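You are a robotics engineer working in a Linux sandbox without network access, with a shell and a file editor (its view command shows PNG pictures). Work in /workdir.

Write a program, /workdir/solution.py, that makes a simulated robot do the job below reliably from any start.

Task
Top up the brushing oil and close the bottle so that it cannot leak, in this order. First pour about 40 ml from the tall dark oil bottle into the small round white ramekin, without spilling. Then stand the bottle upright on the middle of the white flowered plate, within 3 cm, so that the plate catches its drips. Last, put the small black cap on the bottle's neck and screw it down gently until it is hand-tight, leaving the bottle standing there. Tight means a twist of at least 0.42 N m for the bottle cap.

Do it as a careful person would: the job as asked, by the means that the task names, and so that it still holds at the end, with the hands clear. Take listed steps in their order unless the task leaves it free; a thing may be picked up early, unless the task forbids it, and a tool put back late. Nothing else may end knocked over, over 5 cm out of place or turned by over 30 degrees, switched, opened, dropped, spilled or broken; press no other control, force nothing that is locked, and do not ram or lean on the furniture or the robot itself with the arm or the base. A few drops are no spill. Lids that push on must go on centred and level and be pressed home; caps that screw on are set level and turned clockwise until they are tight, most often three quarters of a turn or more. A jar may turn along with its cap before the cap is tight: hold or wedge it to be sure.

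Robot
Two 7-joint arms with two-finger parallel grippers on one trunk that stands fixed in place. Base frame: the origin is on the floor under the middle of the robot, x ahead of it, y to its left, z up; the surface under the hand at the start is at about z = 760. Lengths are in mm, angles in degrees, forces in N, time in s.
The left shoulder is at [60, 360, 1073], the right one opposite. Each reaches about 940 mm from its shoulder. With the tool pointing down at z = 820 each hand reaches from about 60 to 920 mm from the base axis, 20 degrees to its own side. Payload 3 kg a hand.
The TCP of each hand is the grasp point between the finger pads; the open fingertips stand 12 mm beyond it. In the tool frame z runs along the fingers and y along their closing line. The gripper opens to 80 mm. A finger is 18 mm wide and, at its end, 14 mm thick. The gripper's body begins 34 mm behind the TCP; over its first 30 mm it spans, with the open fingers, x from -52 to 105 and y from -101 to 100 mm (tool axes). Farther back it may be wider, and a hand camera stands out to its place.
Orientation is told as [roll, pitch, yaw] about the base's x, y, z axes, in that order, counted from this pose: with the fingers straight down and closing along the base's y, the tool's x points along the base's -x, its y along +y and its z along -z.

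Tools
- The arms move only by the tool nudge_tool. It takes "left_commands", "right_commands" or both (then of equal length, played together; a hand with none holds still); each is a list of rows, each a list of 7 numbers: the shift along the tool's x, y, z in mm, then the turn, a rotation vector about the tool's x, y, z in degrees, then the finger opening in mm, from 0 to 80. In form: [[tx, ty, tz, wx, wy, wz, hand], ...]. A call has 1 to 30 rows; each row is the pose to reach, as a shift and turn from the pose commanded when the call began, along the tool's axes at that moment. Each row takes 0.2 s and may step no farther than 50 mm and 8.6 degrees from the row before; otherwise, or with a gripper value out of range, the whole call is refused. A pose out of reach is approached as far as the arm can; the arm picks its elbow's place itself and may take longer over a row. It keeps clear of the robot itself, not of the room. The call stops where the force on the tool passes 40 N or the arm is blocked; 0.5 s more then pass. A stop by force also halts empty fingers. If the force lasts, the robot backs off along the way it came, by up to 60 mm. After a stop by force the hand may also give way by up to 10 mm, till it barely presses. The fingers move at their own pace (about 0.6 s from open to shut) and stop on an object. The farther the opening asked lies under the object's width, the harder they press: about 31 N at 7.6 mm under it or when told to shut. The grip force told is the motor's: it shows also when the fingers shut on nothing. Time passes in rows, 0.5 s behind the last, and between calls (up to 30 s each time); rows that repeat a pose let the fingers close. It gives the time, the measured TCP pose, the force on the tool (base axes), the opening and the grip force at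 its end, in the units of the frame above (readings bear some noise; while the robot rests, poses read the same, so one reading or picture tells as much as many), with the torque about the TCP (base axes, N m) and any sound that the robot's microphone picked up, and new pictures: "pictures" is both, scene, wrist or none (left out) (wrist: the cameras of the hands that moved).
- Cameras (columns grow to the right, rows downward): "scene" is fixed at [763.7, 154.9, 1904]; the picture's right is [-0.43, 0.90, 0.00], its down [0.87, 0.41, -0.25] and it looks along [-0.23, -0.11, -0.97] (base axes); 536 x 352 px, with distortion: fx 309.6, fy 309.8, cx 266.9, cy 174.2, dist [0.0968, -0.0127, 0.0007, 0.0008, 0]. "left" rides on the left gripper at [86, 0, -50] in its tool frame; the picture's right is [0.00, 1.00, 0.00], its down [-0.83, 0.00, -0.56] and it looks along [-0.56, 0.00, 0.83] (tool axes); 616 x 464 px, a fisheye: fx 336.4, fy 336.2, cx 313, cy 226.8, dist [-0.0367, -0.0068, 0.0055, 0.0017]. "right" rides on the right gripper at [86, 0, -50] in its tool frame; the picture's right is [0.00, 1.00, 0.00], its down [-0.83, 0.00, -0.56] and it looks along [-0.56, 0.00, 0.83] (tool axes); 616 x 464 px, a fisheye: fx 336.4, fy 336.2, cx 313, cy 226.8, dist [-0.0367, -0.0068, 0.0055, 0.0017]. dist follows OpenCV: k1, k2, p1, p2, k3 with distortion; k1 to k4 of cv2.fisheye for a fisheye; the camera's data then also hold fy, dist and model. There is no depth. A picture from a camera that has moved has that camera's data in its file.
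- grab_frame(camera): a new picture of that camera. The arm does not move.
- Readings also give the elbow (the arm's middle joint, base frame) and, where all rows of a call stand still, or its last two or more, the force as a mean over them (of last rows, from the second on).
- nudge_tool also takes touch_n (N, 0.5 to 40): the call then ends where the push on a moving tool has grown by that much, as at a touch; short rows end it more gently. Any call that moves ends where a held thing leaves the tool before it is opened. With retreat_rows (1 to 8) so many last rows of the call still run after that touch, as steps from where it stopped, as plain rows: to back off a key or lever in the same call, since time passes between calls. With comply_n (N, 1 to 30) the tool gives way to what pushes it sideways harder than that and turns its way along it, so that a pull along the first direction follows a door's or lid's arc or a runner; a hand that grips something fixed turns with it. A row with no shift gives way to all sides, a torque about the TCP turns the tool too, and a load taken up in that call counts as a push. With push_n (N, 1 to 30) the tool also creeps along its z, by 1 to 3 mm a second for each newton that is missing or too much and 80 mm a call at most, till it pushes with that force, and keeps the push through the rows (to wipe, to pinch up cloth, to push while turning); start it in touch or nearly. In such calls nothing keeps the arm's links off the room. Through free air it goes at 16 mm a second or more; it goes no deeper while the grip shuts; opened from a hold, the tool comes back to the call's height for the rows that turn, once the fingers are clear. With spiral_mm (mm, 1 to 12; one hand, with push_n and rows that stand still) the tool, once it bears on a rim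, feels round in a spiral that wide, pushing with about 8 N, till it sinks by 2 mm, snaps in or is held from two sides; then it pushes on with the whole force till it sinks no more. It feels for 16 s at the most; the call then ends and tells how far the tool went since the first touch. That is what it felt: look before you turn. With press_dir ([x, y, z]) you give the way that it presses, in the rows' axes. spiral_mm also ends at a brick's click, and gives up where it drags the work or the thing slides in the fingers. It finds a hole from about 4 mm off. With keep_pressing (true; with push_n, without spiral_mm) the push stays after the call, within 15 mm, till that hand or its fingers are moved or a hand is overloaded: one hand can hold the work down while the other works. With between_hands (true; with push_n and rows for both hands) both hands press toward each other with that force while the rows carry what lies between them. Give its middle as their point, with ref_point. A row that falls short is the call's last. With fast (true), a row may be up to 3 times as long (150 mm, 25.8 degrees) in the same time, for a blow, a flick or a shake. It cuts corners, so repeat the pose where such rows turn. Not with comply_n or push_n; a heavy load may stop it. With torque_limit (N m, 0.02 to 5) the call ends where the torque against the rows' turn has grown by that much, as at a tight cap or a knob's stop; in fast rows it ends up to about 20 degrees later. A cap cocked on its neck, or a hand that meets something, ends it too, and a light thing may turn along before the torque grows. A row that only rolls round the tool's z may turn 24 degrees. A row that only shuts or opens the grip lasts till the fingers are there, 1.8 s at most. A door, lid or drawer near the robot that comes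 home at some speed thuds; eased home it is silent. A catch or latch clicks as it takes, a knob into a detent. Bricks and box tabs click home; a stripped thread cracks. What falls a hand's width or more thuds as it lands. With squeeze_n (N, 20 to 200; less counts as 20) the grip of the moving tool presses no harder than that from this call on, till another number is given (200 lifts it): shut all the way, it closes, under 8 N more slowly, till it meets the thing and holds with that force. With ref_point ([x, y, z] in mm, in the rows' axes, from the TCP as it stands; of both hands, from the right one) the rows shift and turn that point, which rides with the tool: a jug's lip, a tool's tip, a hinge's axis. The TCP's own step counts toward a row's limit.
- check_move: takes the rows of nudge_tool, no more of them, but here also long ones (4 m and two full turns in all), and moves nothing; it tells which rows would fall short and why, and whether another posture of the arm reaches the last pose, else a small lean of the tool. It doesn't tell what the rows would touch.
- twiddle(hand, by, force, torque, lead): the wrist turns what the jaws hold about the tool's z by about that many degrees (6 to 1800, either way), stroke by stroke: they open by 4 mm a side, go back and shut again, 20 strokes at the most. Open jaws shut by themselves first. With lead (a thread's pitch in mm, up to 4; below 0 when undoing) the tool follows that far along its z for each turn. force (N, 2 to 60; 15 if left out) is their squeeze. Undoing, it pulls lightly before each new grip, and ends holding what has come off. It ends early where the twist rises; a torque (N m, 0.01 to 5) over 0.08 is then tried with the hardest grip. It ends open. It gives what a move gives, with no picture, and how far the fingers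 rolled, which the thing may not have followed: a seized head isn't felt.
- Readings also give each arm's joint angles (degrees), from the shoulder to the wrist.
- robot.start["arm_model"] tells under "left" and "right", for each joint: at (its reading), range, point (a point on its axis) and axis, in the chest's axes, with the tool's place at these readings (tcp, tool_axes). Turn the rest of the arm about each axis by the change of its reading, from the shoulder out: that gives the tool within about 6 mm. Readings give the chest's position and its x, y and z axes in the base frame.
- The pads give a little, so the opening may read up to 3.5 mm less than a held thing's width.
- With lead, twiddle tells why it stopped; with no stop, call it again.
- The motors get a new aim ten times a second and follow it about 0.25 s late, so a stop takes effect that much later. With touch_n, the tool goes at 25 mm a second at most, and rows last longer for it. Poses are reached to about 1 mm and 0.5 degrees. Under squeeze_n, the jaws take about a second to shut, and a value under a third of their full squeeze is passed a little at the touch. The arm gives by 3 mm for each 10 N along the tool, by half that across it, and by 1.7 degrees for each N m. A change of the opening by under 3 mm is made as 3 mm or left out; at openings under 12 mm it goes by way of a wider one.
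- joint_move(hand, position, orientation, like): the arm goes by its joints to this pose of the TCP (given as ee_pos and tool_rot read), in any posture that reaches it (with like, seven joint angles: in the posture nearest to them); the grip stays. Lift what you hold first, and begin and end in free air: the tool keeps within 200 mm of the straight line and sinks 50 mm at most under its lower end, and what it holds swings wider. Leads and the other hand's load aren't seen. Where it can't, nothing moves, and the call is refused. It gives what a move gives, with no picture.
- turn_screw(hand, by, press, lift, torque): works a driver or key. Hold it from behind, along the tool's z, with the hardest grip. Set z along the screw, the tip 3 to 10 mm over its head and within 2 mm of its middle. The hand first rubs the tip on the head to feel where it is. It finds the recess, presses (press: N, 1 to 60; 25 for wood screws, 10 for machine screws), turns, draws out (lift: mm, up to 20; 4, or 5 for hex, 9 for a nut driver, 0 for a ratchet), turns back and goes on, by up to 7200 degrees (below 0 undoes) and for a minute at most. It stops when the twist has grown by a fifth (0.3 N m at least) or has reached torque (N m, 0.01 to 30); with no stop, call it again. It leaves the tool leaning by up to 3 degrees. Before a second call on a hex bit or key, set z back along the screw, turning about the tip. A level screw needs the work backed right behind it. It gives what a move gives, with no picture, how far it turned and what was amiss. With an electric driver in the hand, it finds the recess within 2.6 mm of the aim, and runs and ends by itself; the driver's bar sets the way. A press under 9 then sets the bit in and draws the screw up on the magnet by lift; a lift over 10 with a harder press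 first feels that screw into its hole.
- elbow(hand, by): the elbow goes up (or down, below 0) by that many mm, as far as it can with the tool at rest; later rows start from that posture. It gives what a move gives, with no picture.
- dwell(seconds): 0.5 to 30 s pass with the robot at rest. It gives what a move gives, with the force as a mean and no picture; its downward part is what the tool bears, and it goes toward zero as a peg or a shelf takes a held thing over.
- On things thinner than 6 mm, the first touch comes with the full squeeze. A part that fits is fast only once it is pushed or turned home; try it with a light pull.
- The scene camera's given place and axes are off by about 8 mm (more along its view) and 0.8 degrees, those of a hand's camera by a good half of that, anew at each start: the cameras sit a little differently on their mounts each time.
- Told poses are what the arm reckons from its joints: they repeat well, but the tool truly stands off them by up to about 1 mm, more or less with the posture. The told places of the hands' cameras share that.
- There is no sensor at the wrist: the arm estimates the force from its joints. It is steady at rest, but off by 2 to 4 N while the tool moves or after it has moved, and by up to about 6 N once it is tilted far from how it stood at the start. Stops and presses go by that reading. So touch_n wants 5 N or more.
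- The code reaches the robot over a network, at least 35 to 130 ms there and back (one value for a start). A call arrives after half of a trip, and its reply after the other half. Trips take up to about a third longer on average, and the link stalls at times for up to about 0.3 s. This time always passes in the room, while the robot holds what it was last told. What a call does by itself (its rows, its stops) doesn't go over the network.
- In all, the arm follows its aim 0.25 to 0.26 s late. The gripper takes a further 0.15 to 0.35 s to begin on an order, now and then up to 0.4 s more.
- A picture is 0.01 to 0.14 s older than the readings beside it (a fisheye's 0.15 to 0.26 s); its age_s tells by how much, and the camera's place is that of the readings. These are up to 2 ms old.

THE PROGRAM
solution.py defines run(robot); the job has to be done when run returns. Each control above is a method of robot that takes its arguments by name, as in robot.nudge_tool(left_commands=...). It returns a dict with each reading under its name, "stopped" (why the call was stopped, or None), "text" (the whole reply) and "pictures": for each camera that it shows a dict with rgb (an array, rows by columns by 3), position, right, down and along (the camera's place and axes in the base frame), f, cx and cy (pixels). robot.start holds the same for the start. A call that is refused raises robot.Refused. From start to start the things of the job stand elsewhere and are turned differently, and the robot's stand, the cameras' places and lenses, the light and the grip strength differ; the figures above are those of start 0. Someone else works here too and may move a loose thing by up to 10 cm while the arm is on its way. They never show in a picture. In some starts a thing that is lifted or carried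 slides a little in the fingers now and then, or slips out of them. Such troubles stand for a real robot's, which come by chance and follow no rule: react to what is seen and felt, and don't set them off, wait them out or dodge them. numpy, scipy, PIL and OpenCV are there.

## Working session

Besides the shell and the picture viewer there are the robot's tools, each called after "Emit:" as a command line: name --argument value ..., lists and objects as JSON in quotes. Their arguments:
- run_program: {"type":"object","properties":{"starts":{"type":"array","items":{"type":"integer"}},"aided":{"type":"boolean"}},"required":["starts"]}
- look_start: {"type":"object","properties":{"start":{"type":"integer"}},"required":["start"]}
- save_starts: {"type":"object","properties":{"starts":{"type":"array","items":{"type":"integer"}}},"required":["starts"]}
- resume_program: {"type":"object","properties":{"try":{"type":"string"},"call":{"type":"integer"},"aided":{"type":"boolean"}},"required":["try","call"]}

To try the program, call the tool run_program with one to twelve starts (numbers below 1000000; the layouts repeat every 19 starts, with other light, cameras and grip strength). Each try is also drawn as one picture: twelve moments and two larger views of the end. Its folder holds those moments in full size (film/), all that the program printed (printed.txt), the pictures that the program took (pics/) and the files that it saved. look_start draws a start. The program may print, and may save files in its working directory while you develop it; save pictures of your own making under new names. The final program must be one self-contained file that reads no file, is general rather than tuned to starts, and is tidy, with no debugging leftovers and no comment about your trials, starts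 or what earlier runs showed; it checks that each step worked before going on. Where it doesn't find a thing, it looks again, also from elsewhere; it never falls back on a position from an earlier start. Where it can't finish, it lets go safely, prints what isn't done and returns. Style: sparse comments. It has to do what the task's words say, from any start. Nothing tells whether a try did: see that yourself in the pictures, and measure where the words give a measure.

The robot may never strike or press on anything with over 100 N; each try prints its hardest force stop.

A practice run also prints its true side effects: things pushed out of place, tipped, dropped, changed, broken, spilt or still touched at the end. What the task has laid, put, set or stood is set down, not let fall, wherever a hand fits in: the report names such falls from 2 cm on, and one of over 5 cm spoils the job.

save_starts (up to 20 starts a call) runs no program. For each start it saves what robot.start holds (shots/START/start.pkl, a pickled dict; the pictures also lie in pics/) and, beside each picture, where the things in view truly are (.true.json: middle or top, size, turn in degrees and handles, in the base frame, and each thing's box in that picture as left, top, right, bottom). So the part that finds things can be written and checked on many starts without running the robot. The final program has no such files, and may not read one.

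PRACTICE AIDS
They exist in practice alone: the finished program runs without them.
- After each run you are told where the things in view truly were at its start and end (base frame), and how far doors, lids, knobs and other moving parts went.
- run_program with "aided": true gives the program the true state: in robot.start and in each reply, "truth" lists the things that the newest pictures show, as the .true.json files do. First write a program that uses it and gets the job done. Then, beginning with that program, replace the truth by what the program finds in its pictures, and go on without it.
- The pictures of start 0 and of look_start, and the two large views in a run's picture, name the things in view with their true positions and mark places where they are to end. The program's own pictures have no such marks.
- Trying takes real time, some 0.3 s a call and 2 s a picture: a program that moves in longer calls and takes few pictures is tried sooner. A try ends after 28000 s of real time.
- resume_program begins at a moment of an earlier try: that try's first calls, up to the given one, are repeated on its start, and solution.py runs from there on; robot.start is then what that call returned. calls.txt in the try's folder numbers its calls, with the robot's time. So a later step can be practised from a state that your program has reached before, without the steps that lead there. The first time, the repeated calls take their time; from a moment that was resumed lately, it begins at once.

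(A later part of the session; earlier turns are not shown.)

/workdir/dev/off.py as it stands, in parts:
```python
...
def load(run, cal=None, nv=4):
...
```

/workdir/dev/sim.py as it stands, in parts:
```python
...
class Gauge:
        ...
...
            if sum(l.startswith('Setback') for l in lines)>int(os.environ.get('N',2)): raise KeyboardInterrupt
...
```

```bash
cd /workdir && cat dev/sim.py dev/ed.py dev/logger.py dev/build.sh dev/rep.py dev/off.py dev/t27.py; ls runs | tail -8; ls runs/$(ls runs | tail -1)
```

```text
"""Kinematic stand-in for the robot, with perception replaced by truth + visibility. usage: sim.py seed layouts..."""
exec(open('dev/off.py').read())
import builtins, traceback, copy
class World:
    class Refused(Exception): pass
    def __init__(s,k,seed):
        d=s.d=pickle.load(open(f'tmp/lay{k}.pkl','rb')); s.start=d['start']; s.rng=rng=np.random.default_rng(seed*100+k)
        s.arms={h:Arm(s.start,h) for h in HANDS}; s.q={h:np.array(s.start[h+'_joint angles'],float) for h in HANDS}
        s.w={h:80. for h in HANDS}; s.clock=0; s.held={}; s.notes=[]; s.calls=0; s.pics=0; s.ml=0; s.turned=0
        P=d['places']; P['cap']=P['mill']+[30,-110,0]
        s.T={n:[p.copy(),np.eye(3)] for n,p in P.items()}; s.T['bottle'][1]=turn('z',d['yaw'])
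        s.aim={h:s.pose(h) for h in HANDS}; s.mingap=[999,999]
        s.tomove=[None,'bottle','ramekin','plate','cap'][seed%5]
        s.c=s.clutter({})
        s.start={**s.start,**s.reply()}
    def clutter(s,places):
        c=RealClutter.__new__(RealClutter); d=s.d; c.places=places; c.corner=d['corner']
        if 'clean' not in d:
            H=d['heights'].copy(); cells=grid(10.,TABLE); H[norm(cells-d['places']['bottle'])<110]=0; d['heights']=H
            d['clean']=ndimage.distance_transform_edt(np.arange(0,500,5.)>H[...,None],sampling=c.SPACING)
        c.distance=d['clean']; c.carve=lambda v:None; return c
    def pose(s,h): p,R=s.arms[h].forward(s.q[h])[:2]; return p[0],R[0]
    def reply(s,stopped=None):
        o={'clock':s.clock,'stopped':stopped,'text':'fingers rolled: 250'}; s.calls+=1
        for h in HANDS:
            p,R=s.pose(h)
            with warnings.catch_warnings():
                warnings.simplefilter('ignore'); o[h+'_tool_rot']=Rotation.from_matrix(R@downward().T).as_euler('xyz',degrees=True)
            o[h+'_ee_pos']=p; o[h+'_joint angles']=s.q[h]; o[h+'_gripper_width']=s.w[h]; o[h+'_contact_force']=[0,0,0]; o[h+'_torque']=[0,0,max(0,s.turned-330)*.022*(s.w[h]<40)]
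        return o
    def check(s,h):
        p,R=s.pose(h)
        if h in s.held:
            n,a,b=s.held[h]; new=[p+R@a,R@b]
            if n=='cap' and norm(new[0]-s.T['bottle'][0]-296*UP)<9: s.turned-=to_rotvec(new[1]@s.T[n][1].T)[2]
            s.T[n]=new
        B=s.arms[h].balls(s.q[h],KNUCKLE_BALLS); O=s.arms[OTHER[h]].balls(s.q[OTHER[h]],KNUCKLE_BALLS)[0]
        s.c.places={n:t[0] for n,t in s.T.items() if n!='cap' and t[0][2]<770 and not(n=='bottle' and abs(R[2,2])<.3 and norm((p-t[0])[:2])<135)}
        g=[s.c.gap(B)[0],gap_between(B,O)[0]]; s.mingap=np.minimum(s.mingap,g)
        n=s.tomove
        if n and JOB[0].surveyed and norm(p-s.T[n][0])<(260 if n!='cap' else 150):
            s.tomove=None
            for _ in range(200):
                new=s.T[n][0]+s.rng.uniform(50,100)*toward(s.rng.uniform(0,360)); r=RealClutter.POSTS[n][0][0]
                s.c.places={m:t[0] for m,t in s.T.items() if m!=n and t[0][2]<770}
                if new[0]>190+r and s.c.gap(np.c_[ring(new+12*UP,r+3,range(0,360,20)),np.zeros(18)][None])[0]>4:
                    s.T[n]=[new,turn('z',s.rng.uniform(-25,25))@s.T[n][1]]; s.notes.append(f'moved {n} {new[:2].round()}'); break
    def nudge_tool(s,touch_n=None,torque_limit=None,**kw):
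        h='left' if 'left_commands' in kw else 'right'; p0,R0=s.aim[h]; stopped=None
        for row in np.array(kw[h+'_commands']):
            p,R=p0+R0@row[:3],R0@from_rotvec(row[3:6]); s.clock+=.2
            q,e=s.arms[h].solve(s.q[h],p,R,5); s.aim[h]=p,R
            if e[0]<3: s.q[h]=q[0]
            s.check(h)
            if touch_n and h in s.held:
                n=s.held[h][0]; t=s.T[n][0]
                floor=s.T['bottle'][0][2]+296 if n=='cap' and norm((t-s.T['bottle'][0])[:2])<10 else TABLE+5*(norm((t-s.T['plate'][0])[:2])<60)
                if t[2]<=floor: stopped='changed by as much as was asked'; break
            if torque_limit and (s.turned-330)*.022>torque_limit: stopped='torque'; break
        if row[6]>1: s.w[h]=row[6]; s.held.pop(h,None)
        elif h not in s.held:
            p,R=s.pose(h); s.w[h]=0.
            for n,w,z in (('cap',32.5,16),('bottle',58,160)):
                if norm((p-s.T[n][0])[:2])<12 and abs(p[2]-s.T[n][0][2]-z)<40: s.held[h]=(n,(s.T[n][0]-p)@R,R.T@s.T[n][1]); s.w[h]=w; break
        s.clock+=.6
        s.ml+=max(0,np.degrees(np.arccos(min(1,s.T['bottle'][1][2,2])))-86)*1.5
        return s.reply(stopped)
    def joint_move(s,hand,position,orientation,like):
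        for q in np.linspace(s.q[hand],like,6)[1:]: s.q[hand]=q; s.check(hand)
        s.aim[hand]=s.pose(hand); s.clock+=2; return s.reply()
    def twiddle(s,hand,**kw): s.w[hand]=50; s.held.pop(hand,None); s.turned=357; return {**s.reply('the twist at the wrist rose to the torque asked for'),'fingers rolled':250.}
    def dwell(s,seconds): s.clock+=seconds; return s.reply()
    def grab_frame(s,camera):
        p,R=s.pose(camera); A=R@LENS_AXES; s.pics+=1
        return {'pictures':{camera:{**s.start['pictures'][camera],'position':p+R@LENS,'right':A[:,0],'down':A[:,1],'along':A[:,2]}}}
RealClutter=Clutter
def Clutter(views,places): return W.clutter(places)
Clutter.POSTS=RealClutter.POSTS
NAMES={id(BOTTLE):'bottle',id(CAP):'cap',id(RIM):'ramekin',id(PLATE):'plate',id(MILL):'mill'}
def obstacles(n):
    out=[NO_BALLS]
    if n!='bottle': p,R=W.T['bottle']; out.append(np.c_[p+(BOTTLE_BALLS[:,:3]+MIDDLE*UP)@R.T,BOTTLE_BALLS[:,3]])
    if n!='mill': out.append([[*(W.T['mill'][0]+z*UP),28] for z in range(20,170,30)])
    return np.concatenate(out)
class Fit:
    def __init__(s,solid,views,place,x,spread,reaches=None):
        n=NAMES.get(id(solid),'bottle'); p,R=W.T[n]; seen=total=0
        for v in views:
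            pts=solid.outline(v,p,R)[0]@R.T+p; total+=len(pts); seen+=(~blocked(v.place,pts,obstacles(n))).sum() if len(pts) else 0
        def res(y):
            a,b=place(y); out=[a-p,100*(b[:,2]-R[:,2]),1e-3*(y-x)]
            if solid is BOTTLE: out.append([wrap(bearing(b[:,0]@R),90)])
            return np.concatenate(out)
        s.x=least_squares(res,np.array(x,float)).x; s.p,s.R=place(s.x); s.count=int(seen); s.support=.97*seen/max(total,1)
        if norm(place(np.array(x,float))[0]-p)>20: s.support=0.1; s.x=np.array(x,float); s.p,s.R=place(s.x)
def finder(n,solid,least):
    def f(views,area=AREA):
        p,R=W.T[n]
        if len(area)==3: area=AREA
        fit=Fit(solid,views,standing(TABLE),np.r_[p[:2],bearing(R[:,0])][:2+(n=='bottle')],None)
        return fit if area[0][0]<p[0]<area[0][1] and area[1][0]<p[1]<area[1][1] and fit.support>least and fit.count>=25 else None
    return f
FINDERS={n:finder(n,s,l) for n,s,l in (('bottle',BOTTLE,.5),('plate',PLATE,.5),('ramekin',RIM,.7),('cap',CAP,.8))}
find_cap=FINDERS['cap']; find_mill=finder('mill',MILL,.5)
agreed_corners=lambda v:None; fit_mounts=lambda *a:None
class Gauge:
    RADIUS=38.
    def __init__(s,view,ramekin): s.zero=W.ml; s.level=15; s.wall=ring(ramekin+20*UP,38,bearing(ramekin-view.place)+np.arange(-46,47,2.)); s.least=1; W.gauge=s; s.zen=np.degrees(np.arccos(unit(view.place-ramekin)[2])); s.d=norm(view.place-ramekin)
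    def added(s,view):
        s.least=min(s.least,(view.look_up(view.clear,s.wall)[1]&~blocked(view.place,s.wall,np.r_[view.blockers,obstacles('x')])).mean())
        s.az=wrap(bearing(view.place-W.T['ramekin'][0])-bearing(W.T['bottle'][1][:,2])); s.high=(W.T['bottle'][0]+306*W.T['bottle'][1][:,2])[2]-TABLE-46
        return W.ml-s.zero
JOB=[None]; RealJob=Job
def Job(robot): JOB[0]=RealJob(robot); return JOB[0]
if __name__=='__main__':
  verbose=os.environ.get('V')
  for seed in map(int,sys.argv[1].split(',')):
    for k in (map(int,sys.argv[2:]) if sys.argv[2:] else range(19)):
        W=World(k,seed); lines=[]; t0=time.time()
        def print(*a):
            lines.append(' '.join(map(str,a)))
            if sum(l.startswith('Setback') for l in lines)>int(os.environ.get('N',2)): raise KeyboardInterrupt
            if verbose and not lines[-1].startswith(('  tip','  note','  held')): builtins.print(round(time.time()-t0),lines[-1])
            if verbose and lines[-1].startswith('Setback'): builtins.print(''.join(l[:110]+'\n' for l in traceback.format_exc().split('\n') if 'File' in l))
        try: run(W)
        except KeyboardInterrupt: lines[-1]='GAVE UP'
        except Exception: lines.append(traceback.format_exc()[-700:])
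        g=getattr(W,'gauge',None)
        builtins.print(seed,k,f'{time.time()-t0:.0f}s calls {W.calls} pics {W.pics} gaps {W.mingap.round()}',''.join(l.split()[1][0] for l in lines if l.startswith('  grasp')),
            f'gauge {g.least:.2f} z{g.zen:.0f} d{g.d:.0f} a{g.az:.0f} h{g.high:.0f}' if g else '',*W.notes,*[l.replace('Setback in the step ','') for l in lines if not l.startswith(('  ','Poured','The bottle stands'))],flush=True)

def sub(f,a,b,n=1):
    s=open(f).read(); assert s.count(a)>=1,(f,a); assert n==0 or s.count(a)==n,(f,a,s.count(a)); open(f,'w').write(s.replace(a,b))
def between(f,a,b,new):
    s=open(f).read(); i=s.index(a); j=s.index(b,i) if b else len(s); open(f,'w').write(s[:i]+new+s[j:])
A,B,C,D,E,F,G=['src/'+n for n in 'a_head.py b_view.py c_find.py d_arm.py e_rig.py f_routes.py g_job.py'.split()]


import pickle as _pickle, time as _time, traceback as _tb
np.set_printoptions(precision=1, suppress=True, linewidth=200)
class _Proxy:
    def __init__(s, r): s._r, s.start, s.Refused, s.log = r, r.start, r.Refused, [('start', {}, dict(r.start))]
    def __getattr__(s, name):
        def call(**kw):
            try: out = getattr(s._r, name)(**kw)
            except s.Refused as e:
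                s.log.append((name, kw, str(e))); raise
            s.log.append((name, kw, dict(out))); return out
        return call
_run = run
def run(robot):
    import builtins
    p = _Proxy(robot); lines = []; t0 = _time.time()
    def _print(*a):
        line = ' '.join(map(str, a)); lines.append(f"[{len(p.log)-1}] {line}")
        if not line.startswith('  '): builtins.print(line)
    globals()['print'] = _print
    try: _run(p)
    except Exception: builtins.print(_tb.format_exc()[-900:])
    finally:
        _pickle.dump(p.log, open('log.pkl', 'wb')); open('debug.txt', 'w').write('\n'.join(lines) + '\n')
        builtins.print('real', round(_time.time() - t0))
cd /workdir; cat src/*.py > solution.py; [ "$1" = final ] || cat dev/logger.py >> solution.py; python3 -m py_compile solution.py && wc -l solution.py
exec(open('/workdir/dev/off.py').read())
class Replay:
    class Refused(Exception): pass
    def __init__(s,run):
        s.log=pickle.load(open(f'/workdir/runs/{run}/log.pkl','rb')); s.start=s.log[0][2]; s.i=0
    def __getattr__(s,name):
        def call(**kw):
            s.i+=1; n,k,o=s.log[s.i]; assert n==name,(s.i,n,name); return o
        return call
class Run:
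    def __init__(s,run):
        s.r=Replay(run); s.log=s.r.log; s.job=Job(s.r); s.rig=s.job.rig
        f=f'/workdir/runs/{run}/survey.pkl'
        if os.path.exists(f):
            m,pl,bare,yaw=pickle.load(open(f,'rb'))
            for h in HANDS: s.rig.mounts[h][:]=m[h]
            s.job.places.update(pl); s.job.bottle_yaw=yaw; s.rig.clutter=Clutter([],s.job.places); s.rig.clutter.bare=bare; s.rig.clutter.carve([])
        else:
            s.job.survey(); pickle.dump((s.rig.mounts,s.job.places,s.rig.clutter.bare,s.job.bottle_yaw),open(f,'wb'))
    def now(s,i):
        while not (isinstance(s.log[i][2],dict) and 'left_ee_pos' in s.log[i][2]): i-=1
        return s.log[i][2]
    def view(s,i):
        s.rig.now=s.now(i); s.r.i=i-1; v=s.rig.look(s.log[i][1]['camera']); v.i=i; return v
    def truth(s,i,name):
        for t in s.log[i][2].get('truth') or []:
            if name in t['name']: return t
def show(v,solid=None,p=None,R=np.eye(3),gain=1.3):
    im=np.clip(255*(bgr(v)/255.)**(1/gain),0,255).astype(np.uint8)
    if solid: dots(im,solid.outline(v,p,R)[1])
    cv2.putText(im,f"{v.i} {v.name}",(5,20),0,0.6,(0,255,0),1)
    return im
def true_bottle(r,i,hand):
    """True pose of the held bottle, from its true centre and tilt, taking the swing to be about the closing axis."""
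    t=r.truth(i,'olive oil bottle'); p,R=tool_pose(r.now(i),hand)
    best=min(np.arange(-15,15,.1),key=lambda a:abs(np.degrees(np.arccos(min(1,(R@at_bottle(134).R.T@turn('y',a))[2,2])))-t['tilt'])+.05*abs(a))
    A=R@at_bottle(134).R.T@turn('y',best); return np.array(t['centre'])-153*A[:,2],A
import glob, pickle, time, sys, os
for f in sorted(glob.glob('/workdir/src/[a-y]*.py')): exec(compile(open(f).read(), f, 'exec'))
sys.path.insert(0,'/workdir/dev')
from mont import mont
np.set_printoptions(precision=2, suppress=True, linewidth=200)
def load(run, cal=None, nv=4):
    log = pickle.load(open(f'/workdir/runs/{run}/log.pkl','rb')); own=cal is None; cal = cal or {n:np.zeros(6) for n in (*HANDS,'scene')}; views=[]; truth={}; last=None
    for tag,o in log:
        if 'clock' in o: last=o
        for t in o.get('truth') or []: truth[t['name']]=t
        for n,p in o.get('pictures',{}).items():
            v=View(n,p,cal[n],last); v.tag=tag; v.truth=dict(truth); v.o=last; views.append(v)
    if own:
        use={h:[v for v in views if v.name==h and v.opening>79][:nv] for h in HANDS}
        corners={h:agreed_corners(use[h]) for h in HANDS}
        fit_mounts(cal,corners); use=use['left']+use['right']
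        for _ in range(2): fit_mounts(cal,corners,[f for f in (find_plate(use),find_ramekin(use),find_bottle(use)) if f])
    return cal,views,truth
def bgr(v): return np.ascontiguousarray(v.rgb[...,::-1]).astype(np.uint8)
def dots(im,px,col=(0,255,0),s=1,o=(0,0)):
    for u,w in np.reshape(px,(-1,2)):
        if np.isfinite(u) and abs(u)<5000 and abs(w)<5000: cv2.circle(im,(int(((u-o[0]+.5)*s-.5)*16),int(((w-o[1]+.5)*s-.5)*16)),12,col,-1,cv2.LINE_AA,4)
    return im
def crop(v,c,r,s,gain=1):
    o=np.round(c).astype(int)-r
    im=cv2.warpAffine(np.clip(255*(bgr(v)/255.)**(1/gain),0,255).astype(np.uint8),np.float32([[s,0,(-o[0]+.5)*s-.5],[0,s,(-o[1]+.5)*s-.5]]),(int(2*r*s),int(2*r*s)),flags=cv2.INTER_CUBIC)
    return im,o
exec(open('dev/rep.py').read())
import re
ims=[]; keep=[]
for run in ('019_start13','017_start4','019_start4'):
    r=Run(run)
    for l in open(f'runs/{run}/debug.txt'):
        m=re.match(r'\[(\d+)\]   note cap \(array\(\[(.*?),(.*?)\]',l)
        if not m or int(m.group(1))<20: continue
        i=int(m.group(1)); v=r.view(i); p=np.array([float(m.group(2)),float(m.group(3)),TABLE+18])
        if run=='017_start4' and i>205: continue
        up=not(run=='019_start13' and i>250)
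        g=np.log(v.rgb.mean(2)+10)
        prof=np.array([v.look_up(g,ring(p,rr,np.arange(0,360,10)))[0] for rr in (9,11,12,13,14,15,16)])
        sc=prof[4:6].max(0)-prof[1:3].min(0)
        print(run,i,up,round(norm(v.place-p)),round(np.degrees(np.arccos(unit(v.place-p)[2]))),np.median(prof,1),np.percentile(sc,[25,50]))
        im,o=crop(v,v.project(p),int(26*336/norm(v.place-p)),1,1.8); ims.append(cv2.resize(im,(160,160),interpolation=cv2.INTER_CUBIC)); keep.append((v,p,up))
mont(ims,'tmp/m.png',9); pickle.dump(keep,open('tmp/caps.pkl','wb'))
014_start0
015_start0
016_start0
017_start13
017_start4
018_start0
019_start13
019_start4
calls.txt
debug.txt
film
film.png
log.pkl
pics
printed.txt
solution.py
survey.pkl
```

View /workdir/runs/019_start4/film.png

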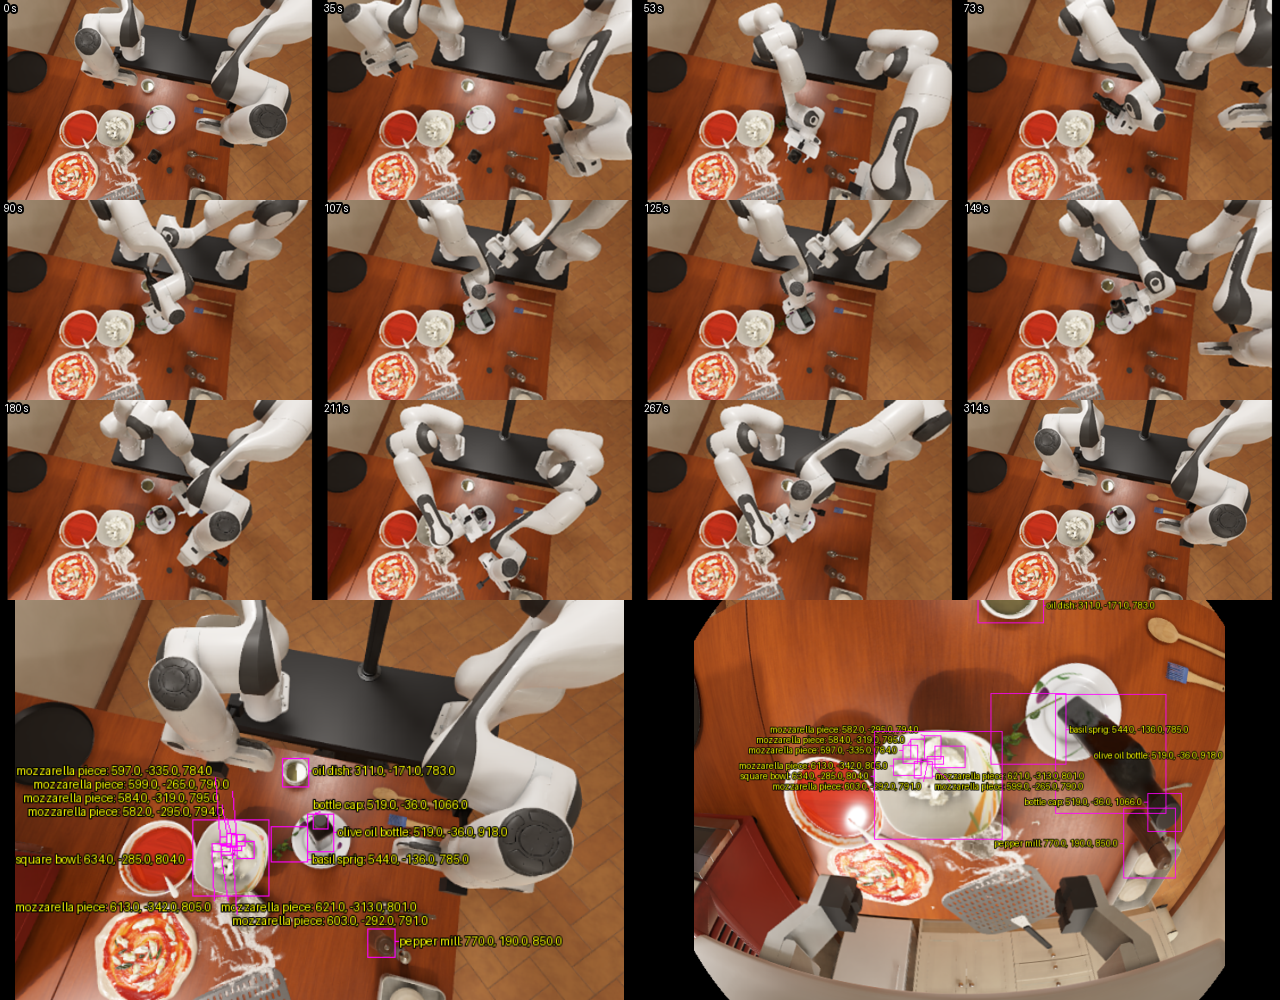

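```bash
cd /workdir && grep -v "  tip" runs/019_start4/debug.txt | cut -c1-260; echo; grep -v "  tip" runs/019_start13/debug.txt | cut -c1-220 | tail -70; cat runs/019_start13/printed.txt | tail -30
```

```text
[14]   note bottle (array([733.7, -16. , -18. ]), 0.8, 827)
[14]   note plate (array([516. , -35.8]), 0.87, 395)
[14]   note ramekin (array([ 311.7, -169.4]), 0.89, 330)
[14]   note bottle (array([735.3, -16.8,  72.1]), 0.94, 956)
[14]   note plate (array([516.4, -36.6]), 1.0, 453)
[14]   note ramekin (array([ 311.3, -170.7]), 0.95, 356)
[14]   note bottle (array([735.5, -16.8,  71.7]), 0.94, 960)
[14]   note plate (array([516.4, -36.8]), 1.0, 453)
[14]   note ramekin (array([ 311.1, -171. ]), 0.95, 357)
[14]   note cap (array([800.1,  80.7]), 0.85, 246)
[14]   note mill (array([770.2, 190.8]), 0.75, 608)
[14]   grasp right 134.0 [735.5 -16.8 913.  -18.3   0.    0. ] 0.92
[23]   note bottle (array([736. , -15. ,  72.9]), 0.78, 330)
[26]   note bottle (array([736.1, -15. ,  72.8]), 0.8, 326)
[29]   note bottle (array([736.1, -14.6,  73.8]), 0.81, 276)
[32]   note bottle (array([736.1, -14.3,  73.8]), 0.83, 273)
[34]   note bottle (array([735.4, -17.4,  72.7]), 0.85, 158)
[37]   held [136.5   5.1  -4.6   0.2  -1. ] [0.89] 170
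[39]   held [133.6   4.7  -1.7  -0.1  -0.5] [0.89] 169
[39]   plan 5 5 0.69 [ 434.1  -67.8  867.3 -140.    98.     0. ]
[52]   note ramekin None
[58]   note ramekin (array([ 313.1, -172.9]), 0.97, 62)
[60]   held [134.4   4.8   1.3  -1.3  -3. ] [0.95] 121
[61]   note ramekin (array([ 313. , -172.7]), 0.97, 62)
[139] Poured 42 ml.
[139]   plan 3 3 0.04 [ 516.4  -36.8 1043.   -45.     0.     0. ]
[153]   held [135.9   6.6  -2.    0.5  -1.3] [0.94] 155
[153]   note plate (array([518.5, -36.2]), 0.92, 55)
[155]   held [137.    5.6  -3.4  -0.1  -1.6] [0.98] 168
[155]   note plate (array([517.6, -37.6]), 0.95, 40)
[157]   set down bottle stopped in row 9 (right hand): the force on the tool changed by as much as was asked; the  [518.6 -38.6 914.9]
[160]   note bottle (array([520.4, -35.7, -44.3]), 0.96, 201)
[160] The bottle stands 3 mm from the plate's middle.
[163]   note cap None
[166]   note cap (array([802.9,  79.7]), 1.0, 48)
[166]   steady option right -44.342394231789314 0.02 0.9 3.04
[166]   steady option right 135.65760576821071 0.11 0.9 2.49
[166]   grasp right 188.0 [520.4 -35.7 918.  135.7   0.    0. ] 0.11
[177]   note bottle (array([519.9, -36.3, -46.1]), 0.81, 331)
[180]   note bottle (array([519.8, -36.6, -45.9]), 0.8, 365)
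[183]   note bottle (array([519.9, -36.5, -45.6]), 0.8, 325)
[186]   note bottle (array([519.9, -36.6, -45.9]), 0.84, 295)
[188]   note bottle (array([520.3, -36.4, -46.1]), 0.95, 205)
[190]   note plate (array([516.9, -37.7]), 0.85, 52)
[193]   cap plan left 2.27 [ 0.   0.  16.5] [802.9  79.7 960.  140.    0.    0. ] [ 520.3  -36.4 1061.   265.     0.     0. ]
[194]   note cap (array([801.6,  80.9]), 1.0, 63)
[196]   note cap (array([800.7,  78.7]), 1.0, 67)
[198]   note cap (array([800.5,  78.4]), 1.0, 68)
[202]   cap held [ 0.4  0.1 -0.9] 0.94 29 32.3
[202]   plan 2 2 1.11 [ 520.3  -36.4 1061.   304.9    0.     0. ]
[205]   cap held [2.  0.  0.1] 0.87 26 32.3
[205]   note bottle (array([520. , -36. , -47.4]), 0.86, 136)
[208]   seat [ -0.2  -0.5 -10.9] [ -2.3   6.5 -10.5]
[209]   plan 2 1 0.6 [ 517.7  -29.5 1061.   264.9    0.     0. ]
[213]   first False 99.8021172503497 [-0.2 -0.9 -1.3] [-1.3, -13.2, 6.0]
[214]   twiddle the twist at the wrist rose to the torque asked for {'stopped': 'the twist at the wrist rose to the torque asked for', 'clock': 294.7, 'fingers rolled': 246.0, 'strokes': 4, 'pictures': {}}
[214]   sank [ 0.3 -8.6 -5.7]
[220]   note bottle (array([519.8, -35.2, -43.3]), 0.8, 173)
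[220] The bottle stands 4 mm from the plate's middle.
[228] Done.

[375]   note bottle (array([ 410.2, -137.3,  -75.7]), 0.83, 275)
[377]   note bottle (array([ 410.6, -137.4,  -78.8]), 0.85, 174)
[379]   note plate (array([ 409.8, -138.5]), 0.87, 53)
[383]   cap plan right 1.95 [ 0.   0.  17.8] [ 839.5    3.8  960.  -140.     0.     0. ] [ 410.6 -137.4 1061.  -210.     0.     0. ]
[384]   note cap (array([838.6,   4.3]), 0.76, 48)
[386]   note cap (array([840.1,   4.2]), 0.85, 56)
[388]   note cap (array([839.9,   4. ]), 1.0, 67)
[392]   cap held [ 0.   1.8 -0.1] 1.0 22 32.4
[392]   plan 2 2 1.45 [ 410.6 -137.4 1061.  -290.     0.     0. ]
[395]   cap held [-1.1 -1.7 -0.3] 0.77 17 32.4
[395]   note bottle (array([ 409.8, -136.4,  -74.6]), 0.75, 88)
[398]   seat [-0.  -0.  -0.9] [-1.6 -6.3 -0.9]
[400]   cap held [ 0.2 -0.   0.2] 0.82 18 32.4
[400]   note bottle (array([ 410. , -136.4,  -74.6]), 0.7, 84)
[403]   seat [-1.4 -0.6 -0.6] [-1.3 -6.3 -0.6]
[405]   cap held [-0.1 -0.1 -0.1] 0.77 17 32.4
[405]   note bottle (array([ 410.4, -136.3,  -74.7]), 0.7, 83)
[408]   seat [-1.8 -0.6 -0.6] [-2.6 -6.3 -0.9]
[409] Setback in the step 'screw the cap on': the cap would not go onto the neck.
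[409]   plan 2 1 0.35 [839.9   4.  760.  220.    0.    0. ]
[413]   note cap (array([635.1, -72.5]), 1.0, 54)
[415]   note cap (array([634.3, -70. ]), 0.86, 51)
[415]   steady option right -74.66865543571372 0.1 0.5 3.57
[415]   steady option right 105.33134456428627 0.11 0.5 1.18
[415]   grasp right 188.0 [ 410.4 -136.3  918.   105.3    0.     0. ] 0.11
[416] Setback in the step 'screw the cap on': the left arm was stopped: stopped (left hand): the force on the tool passed its limit at 51 N (the readings are from after the stop); the commanded pose is now the measured o
[416]   set down cap False [ 404.2 -124.5  916.4]
[429]   note cap None
[431]   note cap None
[434]   note cap None
[436]   note cap None
[438]   note cap None
[440]   note cap None
[442]   note cap None
[444]   note cap None
[446]   note cap None
[446] Setback in the step 'screw the cap on': the cap was not found.
[450]   note cap None
[452]   note cap None
[455]   note cap None
[457]   note cap None
[459]   note cap None
[461]   note cap None
[463]   note cap None
[465]   note cap None
[467]   note cap None
[467] Setback in the step 'screw the cap on': the cap was not found.
[471]   note cap None
[473]   note cap None
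[476]   note cap None
[478]   note cap None
[480]   note cap None
[482]   note cap None
[484]   note cap None
[486]   note cap None
[488]   note cap (array([632.1, -70. ]), 0.88, 50)
[488]   steady option right 105.33134456428627 0.07 0.44 1.09
[488]   grasp right 188.0 [ 410.4 -136.3  918.   105.3    0.     0. ] 0.07
[497]   note bottle None
[499]   note bottle None
[502]   note bottle None
[507]   note bottle None
[509]   note bottle None
[511]   note bottle None
[513]   note bottle None
[515]   note bottle None
[517]   note bottle None
[519]   note bottle None
[519] Setback in the step 'screw the cap on': the bottle was not found.
[525] Not done: screw the cap on.
Poured 41 ml.
The bottle stands 1 mm from the plate's middle.
Setback in the step 'screw the cap on': the cap would not go onto the neck.
Setback in the step 'screw the cap on': the cap would not go onto the neck.
Setback in the step 'screw the cap on': the cap would not go onto the neck.
Setback in the step 'screw the cap on': the left arm was stopped: stopped (left hand): the force on the tool passed its limit at 51 N (the readings are from after the stop); the commanded pose is now the measured one.
Setback in the step 'screw the cap on': the cap was not found.
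Setback in the step 'screw the cap on': the cap was not found.
Setback in the step 'screw the cap on': the bottle was not found.
Not done: screw the cap on.
real 1688
```

```bash
cd /workdir && grep -v "  tip" runs/019_start13/debug.txt | cut -c1-200 | sed -n 10,125p; cat runs/019_start13/calls.txt | sed -n 228,262p | cut -c1-200
```

```text
[14]   note cap (array([849.1,  31.5]), 0.74, 201)
[14]   note mill (array([818.8, 140.8]), 0.79, 650)
[14]   grasp right 134.0 [756.9 -45.8 913.  -45.9   0.    0. ] 0.97
[24]   note bottle (array([757. , -48.5,  50.8]), 0.84, 346)
[27]   note bottle (array([757.2, -48.2,  45.9]), 0.9, 354)
[30]   note bottle (array([757. , -48.5,  46.2]), 0.98, 329)
[33]   note bottle (array([757. , -48.6,  45.1]), 0.96, 283)
[35]   note bottle (array([756.2, -47.5,  46.9]), 0.96, 138)
[38]   held [163.5   3.4  -1.3  -0.2   1.3] [0.98] 149
[39]   set down bottle stopped in row 6 (right hand): the force on the tool changed by as much as was asked; the  [757.2 -48.  912.7]
[42]   note bottle (array([757.2, -48.8, -42.7]), 0.95, 189)
[42]   grasp right 134.0 [757.2 -48.8 913.  -42.7   0.    0. ] 0.9
[50]   note bottle (array([757.9, -48.9, -45.7]), 0.87, 366)
[53]   note bottle (array([757.7, -49. , -43.8]), 0.88, 343)
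[56]   note bottle (array([757.8, -49.6, -46.5]), 0.98, 324)
[59]   note bottle (array([757.9, -49.4, -45.9]), 0.98, 288)
[61]   note bottle (array([757.5, -49.1, -40.8]), 0.99, 139)
[64]   held [135.1   4.1  -1.2  -0.2   1.5] [0.95] 136
[66]   held [134.8   4.1  -1.1  -0.1   2.5] [0.95] 142
[66]   plan 5 5 0.77 [ 351.4 -183.1  867.3 -100.    98.   -40. ]
[80]   note ramekin None
[84]   note ramekin None
[88]   note ramekin None
[92]   note ramekin (array([ 322.9, -341.3]), 0.97, 60)
[92]   plan 5 5 0.75 [ 350.7 -183.2  867.3 -100.    98.   -40. ]
[104]   note ramekin (array([ 322.6, -341.6]), 0.98, 62)
[106]   held [131.    4.7  15.1  -3.4   7.7] [0.62, 0.57, 0.56, 0.4, 0.41] 72
[107]   note ramekin (array([ 322.8, -341.6]), 0.98, 62)
[171] Poured 41 ml.
[171]   plan 3 3 0.04 [ 409.3 -137.  1043.   -75.     0.     0. ]
[189]   held [141.5   5.9  -1.9  -2.5   1. ] [0.96] 159
[189]   note plate (array([ 407.6, -136.8]), 1.0, 63)
[191]   held [142.6   5.4  -3.2   0.1   0.9] [0.98] 148
[191]   note plate (array([ 407.2, -136.3]), 0.88, 56)
[193]   set down bottle stopped in row 8 (right hand): the force on the tool changed by as much as was asked; the  [ 407.3 -136.9  917. ]
[196]   note bottle (array([ 408.1, -135.8,  -73.4]), 0.95, 191)
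[196] The bottle stands 1 mm from the plate's middle.
[199]   note cap None
[201]   note cap (array([850.5,  31.4]), 1.0, 46)
[201]   steady option left -73.39190009794545 0.37 1.37 3.27
[201]   grasp left 188.0 [ 408.1 -135.8  918.   -73.4    0.     0. ] 0.37
[218]   note bottle (array([ 410.3, -137.9,  -77.6]), 0.74, 293)
[221]   note bottle (array([ 410.8, -138.2,  -76.7]), 0.83, 375)
[224]   note bottle (array([ 410.5, -138.1,  -75.8]), 0.79, 321)
[227]   note bottle (array([ 410.3, -137.9,  -76.6]), 0.74, 245)
[229]   note bottle (array([ 411.3, -137.9,  -78.4]), 0.8, 172)
[231]   note plate (array([ 410.1, -138.5]), 0.87, 53)
[235]   cap plan right 2.53 [ 0.   0.  18.3] [ 850.5   31.4  960.  -140.     0.     0. ] [ 411.3 -137.9 1061.  -210.     0.     0. ]
[236]   note cap (array([851.8,  27.7]), 1.0, 62)
[238]   note cap (array([850.9,  28.4]), 1.0, 64)
[240]   note cap (array([851.6,  28.5]), 0.97, 63)
[244]   cap held [-0.7  1.6 -0.1] 1.0 21 32.4
[244]   plan 2 2 1.56 [ 411.3 -137.9 1061.  -109.9    0.     0. ]
[246]   cap held [ 4.7 -0.  -7.4] 1.0 24 32.4
[246] Setback in the step 'screw the cap on': the cap would not go onto the neck.
[246]   plan 2 1 0.81 [ 851.6   28.5  760.  -139.9    0.     0. ]
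[248]   set down cap stopped in row 19 (right hand): the held thing left the tool; the commanded pose is now th [ 851.7   28.1 1075.5]
[266]   note cap (array([840.7,  13. ]), 0.73, 35)
[266]   steady option left -78.44155613150531 0.19 1.09 2.6
[266]   steady option right 101.55844386849469 0.06 1.27 3.01
[266]   steady option right -78.44155613150531 0.11 1.27 5.32
[266]   grasp left 188.0 [ 411.3 -137.9  918.   -78.4    0.     0. ] 0.19
[280]   note bottle (array([ 409.9, -137.6,  -74.7]), 0.81, 311)
[283]   note bottle (array([ 409.8, -137.3,  -76.8]), 0.8, 357)
[286]   note bottle (array([ 410.1, -137.3,  -74.6]), 0.85, 338)
[289]   note bottle (array([ 409.9, -137.1,  -75.1]), 0.89, 291)
[291]   note bottle (array([ 410.7, -137.4,  -78.6]), 0.87, 176)
[293]   note plate (array([ 410.2, -138.2]), 0.87, 53)
[297]   cap plan right 1.95 [ 0.   0.  17.8] [ 840.7   13.   960.  -140.     0.     0. ] [ 410.7 -137.4 1061.  -210.     0.     0. ]
[298]   note cap (array([840.3,   9.7]), 0.81, 50)
[300]   note cap (array([838.9,  10.4]), 0.85, 56)
[302]   note cap (array([839.1,   9.6]), 1.0, 66)
[306]   cap held [1. 2. 0.] 1.0 22 32.4
[306]   plan 2 2 1.38 [ 410.7 -137.4 1061.  -289.7    0.     0. ]
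[309]   cap held [-0.6 -2.3 -0.7] 0.91 20 32.4
[309]   note bottle (array([ 409.8, -136.6,  -74.8]), 0.72, 81)
[312]   seat [ 0.6  0.3 -0.8] [-0.4 -5.3 -1. ]
[314]   cap held [ 0.2 -0.  -0.1] 0.86 19 32.4
[314]   note bottle (array([ 409.9, -136.6,  -74.7]), 0.7, 81)
[317]   seat [-1.2 -0.4 -1. ] [ 5.1 -1.4 -1. ]
[319]   cap held [-0.1 -0.  -0.1] 0.87 20 32.4
[319]   note bottle (array([ 409.8, -136.8,  -74.6]), 0.74, 89)
[322]   seat [-0.  -1.6 -1.1] [ 6.6 -3.1 -1.1]
[323] Setback in the step 'screw the cap on': the cap would not go onto the neck.
[323]   plan 2 1 0.36 [839.1   9.6 760.  220.2   0.    0. ]
[330]   set down cap stopped in row 27 (right hand): the force on the tool changed by as much as was asked; the [839.2   5.7 759.3]
[352]   note cap (array([839.5,   3.8]), 0.83, 39)
[352]   steady option right 105.39667776591233 0.06 1.27 2.68
[352]   steady option left -74.60332223408767 0.28 1.05 2.64
[352]   steady option right -74.60332223408767 0.1 1.27 5.44
[352]   grasp left 188.0 [ 409.8 -136.8  918.   -74.6    0.     0. ] 0.28
[366]   note bottle (array([ 410. , -137.3,  -74.1]), 0.83, 321)
[369]   note bottle (array([ 410.1, -137.5,  -76.3]), 0.86, 385)
[372]   note bottle (array([ 410.3, -137.4,  -74.7]), 0.85, 334)
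[375]   note bottle (array([ 410.2, -137.3,  -75.7]), 0.83, 275)
[377]   note bottle (array([ 410.6, -137.4,  -78.8]), 0.85, 174)
[379]   note plate (array([ 409.8, -138.5]), 0.87, 53)
[383]   cap plan right 1.95 [ 0.   0.  17.8] [ 839.5    3.8  960.  -140.     0.     0. ] [ 410.6 -137.4 1061.  -210.     0.     0. ]
[384]   note cap (array([838.6,   4.3]), 0.76, 48)
[386]   note cap (array([840.1,   4.2]), 0.85, 56)
[388]   note cap (array([839.9,   4. ]), 1.0, 67)
[392]   cap held [ 0.   1.8 -0.1] 1.0 22 32.4
[392]   plan 2 2 1.45 [ 410.6 -137.4 1061.  -290.     0.     0. ]
[395]   cap held [-1.1 -1.7 -0.3] 0.77 17 32.4
[395]   note bottle (array([ 409.8, -136.4,  -74.6]), 0.75, 88)
[398]   seat [-0.  -0.  -0.9] [-1.6 -6.3 -0.9]
[400]   cap held [ 0.2 -0.   0.2] 0.82 18 32.4
[400]   note bottle (array([ 410. , -136.4,  -74.6]), 0.7, 84)
[403]   seat [-1.4 -0.6 -0.6] [-1.3 -6.3 -0.6]
[405]   cap held [-0.1 -0.1 -0.1] 0.77 17 32.4
[405]   note bottle (array([ 410.4, -136.3,  -74.7]), 0.7, 83)
[408]   seat [-1.8 -0.6 -0.6] [-2.6 -6.3 -0.9]
[409] Setback in the step 'screw the cap on': the cap would not go onto the neck.
[409]   plan 2 1 0.35 [839.9   4.  760.  220.    0.    0. ]
[413]   note cap (array([635.1, -72.5]), 1.0, 54)
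[415]   note cap (array([634.3, -70. ]), 0.86, 51)
228 284.8 s nudge_tool
229 284.9 s grab_frame
230 286.8 s nudge_tool
231 286.9 s grab_frame
232 289.0 s joint_move
233 290.5 s joint_move
234 292.0 s joint_move
235 293.4 s joint_move
236 293.5 s grab_frame
237 296.2 s nudge_tool
238 296.3 s grab_frame
239 298.1 s nudge_tool
240 298.2 s grab_frame
241 299.9 s nudge_tool
242 301.9 s nudge_tool
243 305.1 s nudge_tool
244 305.2 s grab_frame
245 311.4 s nudge_tool
246 311.5 s grab_frame
247 317.8 s nudge_tool
248 322.0 s nudge_tool
249 324.0 s nudge_tool
250 326.0 s nudge_tool
251 328.6 s nudge_tool
252 330.1 s joint_move
253 331.7 s joint_move
254 333.3 s joint_move
255 334.9 s joint_move
256 336.4 s joint_move
257 337.7 s joint_move
258 339.0 s joint_move
259 340.6 s joint_move
260 342.1 s joint_move
261 343.6 s joint_move
262 345.2 s joint_move
```

```bash
cd /workdir && export OMP_NUM_THREADS=1 OPENBLAS_NUM_THREADS=1 && cat dev/dump.py dev/t25.py dev/t26.py dev/prep.py; ls tmp | head -80; python3 - <<'E'
import pickle,numpy as np
for k in range(19):
    d=pickle.load(open(f'tmp/lay{k}.pkl','rb')); print(k,{n:p[:2].round().tolist() for n,p in d['places'].items()},round(d['yaw']))
E
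```

```text
import pickle,sys,numpy as np
np.set_printoptions(precision=1,suppress=True,linewidth=200)
log=pickle.load(open(f'/workdir/runs/{sys.argv[1]}/log.pkl','rb'))
a,b=int(sys.argv[2]),int(sys.argv[3])
for i in range(a,min(b+1,len(log))):
    n,k,o=log[i]
    if isinstance(o,str): print(i,n,'REFUSED',o[:200]); continue
    if n=='grab_frame': print(i,'pic',k['camera']); continue
    h=k.get('hand') or ('left' if 'left_commands' in k else 'right')
    rows=k.get(h+'_commands'); opts={x:y for x,y in k.items() if not x.endswith('commands') and x not in('hand','position','orientation','like')}
    print(i,n[:6],h[0],o['clock'],(len(rows),np.array(rows[-1])) if rows else '',opts or '','->',o[h+'_ee_pos'],o[h+'_tool_rot'],'F',o[h+'_contact_force'],'w',o[h+'_gripper_width'],'q',np.round(o[h+'_joint angles']).astype(int),(o['stopped'] or '')[:150])
__name__='x'
exec(open('dev/sim.py').read())
for k in map(int,sys.argv[1:]):
    W=World(k,0); job=Job(W); rig=job.rig
    job.places.update({n:t[0] for n,t in W.T.items()}); home=job.places['bottle']
    line=f"{k} "
    for where in ('plate','home','none'):
        if where=='plate': job.places['bottle']=job.places['plate']+5*UP
        elif where=='home': job.places['bottle']=home
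        else: job.places.pop('bottle')
        line+=f'| {where}: '
        for hand in HANDS:
            best=(9e9,)
            for lean in (0,10,-10,18,-18,26,34,40,46):
                hold=at_cap(lean); st=[upright(job.places['cap'],y) for y in range(-180,180,10)]
                q,w=rig.arms[hand].postures(*hold.tool(st),rig.joints(hand),20)
                if len(q):
                    s=rig.strain(hand,q,hold.balls,skip=['cap']); i=s.argmin(); best=min(best,(s[i],lean,st[w[i]][3]))
            line+=f"{hand[0]} {best[0]:.2f} {best[1:] and int(best[1])} {best[1:] and int(best[2])}  "
    print(line,flush=True)
exec(open('dev/rep.py').read())
ims=[]
for run,ids in (('019_start13',(80,84,88,199)),('017_start4',(47,177)),('019_start4',(52,163))):
    r=Run(run)
    for i in ids:
        v=r.view(i); n,S=('ramekin',RIM) if i<100 else ('cap',CAP); p=r.job.places[n]
        f=Fit(S,[v],standing(TABLE),p[:2],[30,30])
        sp=disc_spots([v],paleness,45,41.5,51,around(p,130)) if i<100 else disc_spots([v],darkness,9,11,27,around(p,130),5)
        print(run,i,n,p,f.x,round(f.support,2),f.count,[(a[:2].round().tolist(),round(b,2)) for a,b in sp[:2]])
        ims.append(show(v,S,p))
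mont(ims,'tmp/m.png',3)
exec(open('dev/off.py').read())
runs={int(r.split('start')[1])%19:os.path.basename(r) for r in sorted(glob.glob('runs/01[023]_start*'))}
ims=[]
for k in sorted(runs):
    cal,views,truth=load(runs[k])
    use=[v for v in views if v.name!='scene'][:8]
    b=find_bottle(use); fits=dict(bottle=b,plate=find_plate(use),ramekin=find_ramekin(use),cap=find_cap(use),mill=find_mill(use,b.p))
    out=[]
    for n,tn in dict(bottle='olive oil bottle',plate='plate',ramekin='oil dish',cap='bottle cap',mill='pepper mill').items():
        T=truth.get(tn); f=fits[n]
        out.append(f"{n} "+('NONE' if f is None else f"{norm(f.p[:2]-np.array(T.get('centre',T.get('top')))[:2]):.1f}/{f.support:.2f}" if T else f"{f.p[:2].round()}/{f.support:.2f}"))
    print(k,*out,f"yaw {wrap(b.x[2]-truth['olive oil bottle']['yaw'],90):.1f}",sep=' | ')
    places={n:f.p for n,f in fits.items() if f}
    c=Clutter(use,places)
    start=pickle.load(open(f'runs/{runs[k]}/log.pkl','rb'))
    pickle.dump(dict(start=start[0][1],now={a:b for a,b in start[-1][1].items() if a!='pictures'},places=places,yaw=truth['olive oil bottle']['yaw'],heights=c.heights,distance=c.distance.astype(np.float32),corner=c.corner),open(f'tmp/lay{k}.pkl','wb'))
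    im=cv2.resize(cv2.applyColorMap(np.clip(c.heights*2.3,0,255).astype(np.uint8),cv2.COLORMAP_JET),None,fx=2.4,fy=2.4,interpolation=cv2.INTER_NEAREST)
    for n,p in places.items(): cv2.circle(im,(int((p[1]+755)*.24),int((p[0]-95)*.24)),int(c.POSTS[n][0][0]*.24),(255,255,255),1)
    cv2.putText(im,str(k),(10,20),0,0.6,(255,255,255),1); ims.append(im)
mont(ims,'tmp/m.png',5)
a.txt
b.txt
cal0.pkl
caps.pkl
lay0.pkl
lay1.pkl
lay10.pkl
lay11.pkl
lay12.pkl
lay13.pkl
lay14.pkl
lay15.pkl
lay16.pkl
lay17.pkl
lay18.pkl
lay2.pkl
lay3.pkl
lay4.pkl
lay5.pkl
lay6.pkl
lay7.pkl
lay8.pkl
lay9.pkl
left0.png
left1.png
m.png
m2.png
right0.png
right1.png
scene0.png
scene1.png
sim1.txt
0 {'bottle': [747.0, 184.0], 'plate': [387.0, 53.0], 'ramekin': [385.0, -246.0], 'cap': [852.0, 229.0], 'mill': [822.0, 340.0]} -22
1 {'bottle': [812.0, -41.0], 'plate': [443.0, -88.0], 'ramekin': [441.0, -475.0], 'cap': [799.0, 31.0], 'mill': [769.0, 141.0]} 139
2 {'bottle': [832.0, -59.0], 'plate': [605.0, 9.0], 'ramekin': [380.0, -204.0], 'cap': [798.0, 79.0], 'mill': [768.0, 190.0]} -128
3 {'bottle': [762.0, -32.0], 'plate': [306.0, -151.0], 'ramekin': [230.0, -376.0], 'cap': [751.0, 30.0], 'mill': [722.0, 140.0]} 8
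4 {'bottle': [736.0, -17.0], 'plate': [517.0, -37.0], 'ramekin': [312.0, -171.0], 'cap': [800.0, 81.0], 'mill': [770.0, 191.0]} -110
5 {'bottle': [749.0, -32.0], 'plate': [413.0, 12.0], 'ramekin': [347.0, -262.0], 'cap': [750.0, 80.0], 'mill': [720.0, 191.0]} 23
6 {'bottle': [830.0, 51.0], 'plate': [629.0, 91.0], 'ramekin': [337.0, -212.0], 'cap': [800.0, 130.0], 'mill': [771.0, 241.0]} 111
7 {'bottle': [718.0, -12.0], 'plate': [534.0, 4.0], 'ramekin': [358.0, -274.0], 'mill': [818.0, 242.0]} 69
8 {'bottle': [875.0, -69.0], 'plate': [374.0, -61.0], 'ramekin': [335.0, -335.0], 'cap': [852.0, 80.0], 'mill': [821.0, 189.0]} -44
9 {'bottle': [774.0, -65.0], 'plate': [598.0, -29.0], 'ramekin': [371.0, -119.0], 'cap': [798.0, 30.0], 'mill': [769.0, 140.0]} 21
10 {'bottle': [840.0, -43.0], 'plate': [485.0, 25.0], 'ramekin': [385.0, -412.0], 'cap': [800.0, 79.0], 'mill': [771.0, 190.0]} -166
11 {'bottle': [798.0, -65.0], 'plate': [495.0, -71.0], 'ramekin': [403.0, -441.0], 'cap': [800.0, 31.0], 'mill': [770.0, 141.0]} 45
12 {'bottle': [852.0, -32.0], 'plate': [547.0, 19.0], 'ramekin': [333.0, -206.0], 'cap': [850.0, 80.0], 'mill': [820.0, 191.0]} 112
13 {'bottle': [757.0, -46.0], 'plate': [410.0, -137.0], 'ramekin': [324.0, -341.0], 'cap': [849.0, 32.0], 'mill': [819.0, 141.0]} 48
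14 {'bottle': [791.0, -17.0], 'plate': [330.0, -30.0], 'ramekin': [331.0, -315.0], 'cap': [800.0, 79.0], 'mill': [770.0, 189.0]} -135
15 {'bottle': [699.0, 67.0], 'plate': [500.0, -0.0], 'ramekin': [430.0, -299.0], 'cap': [800.0, 80.0], 'mill': [771.0, 190.0]} -53
16 {'bottle': [835.0, -81.0], 'plate': [526.0, 11.0], 'ramekin': [315.0, 31.0], 'cap': [800.0, 80.0], 'mill': [771.0, 190.0]} 14
17 {'bottle': [828.0, -61.0], 'plate': [441.0, -87.0], 'ramekin': [280.0, -297.0], 'cap': [800.0, 29.0], 'mill': [770.0, 139.0]} 3
18 {'bottle': [800.0, -24.0], 'plate': [556.0, 10.0], 'ramekin': [292.0, -73.0], 'cap': [800.0, 81.0], 'mill': [770.0, 191.0]} -148
```

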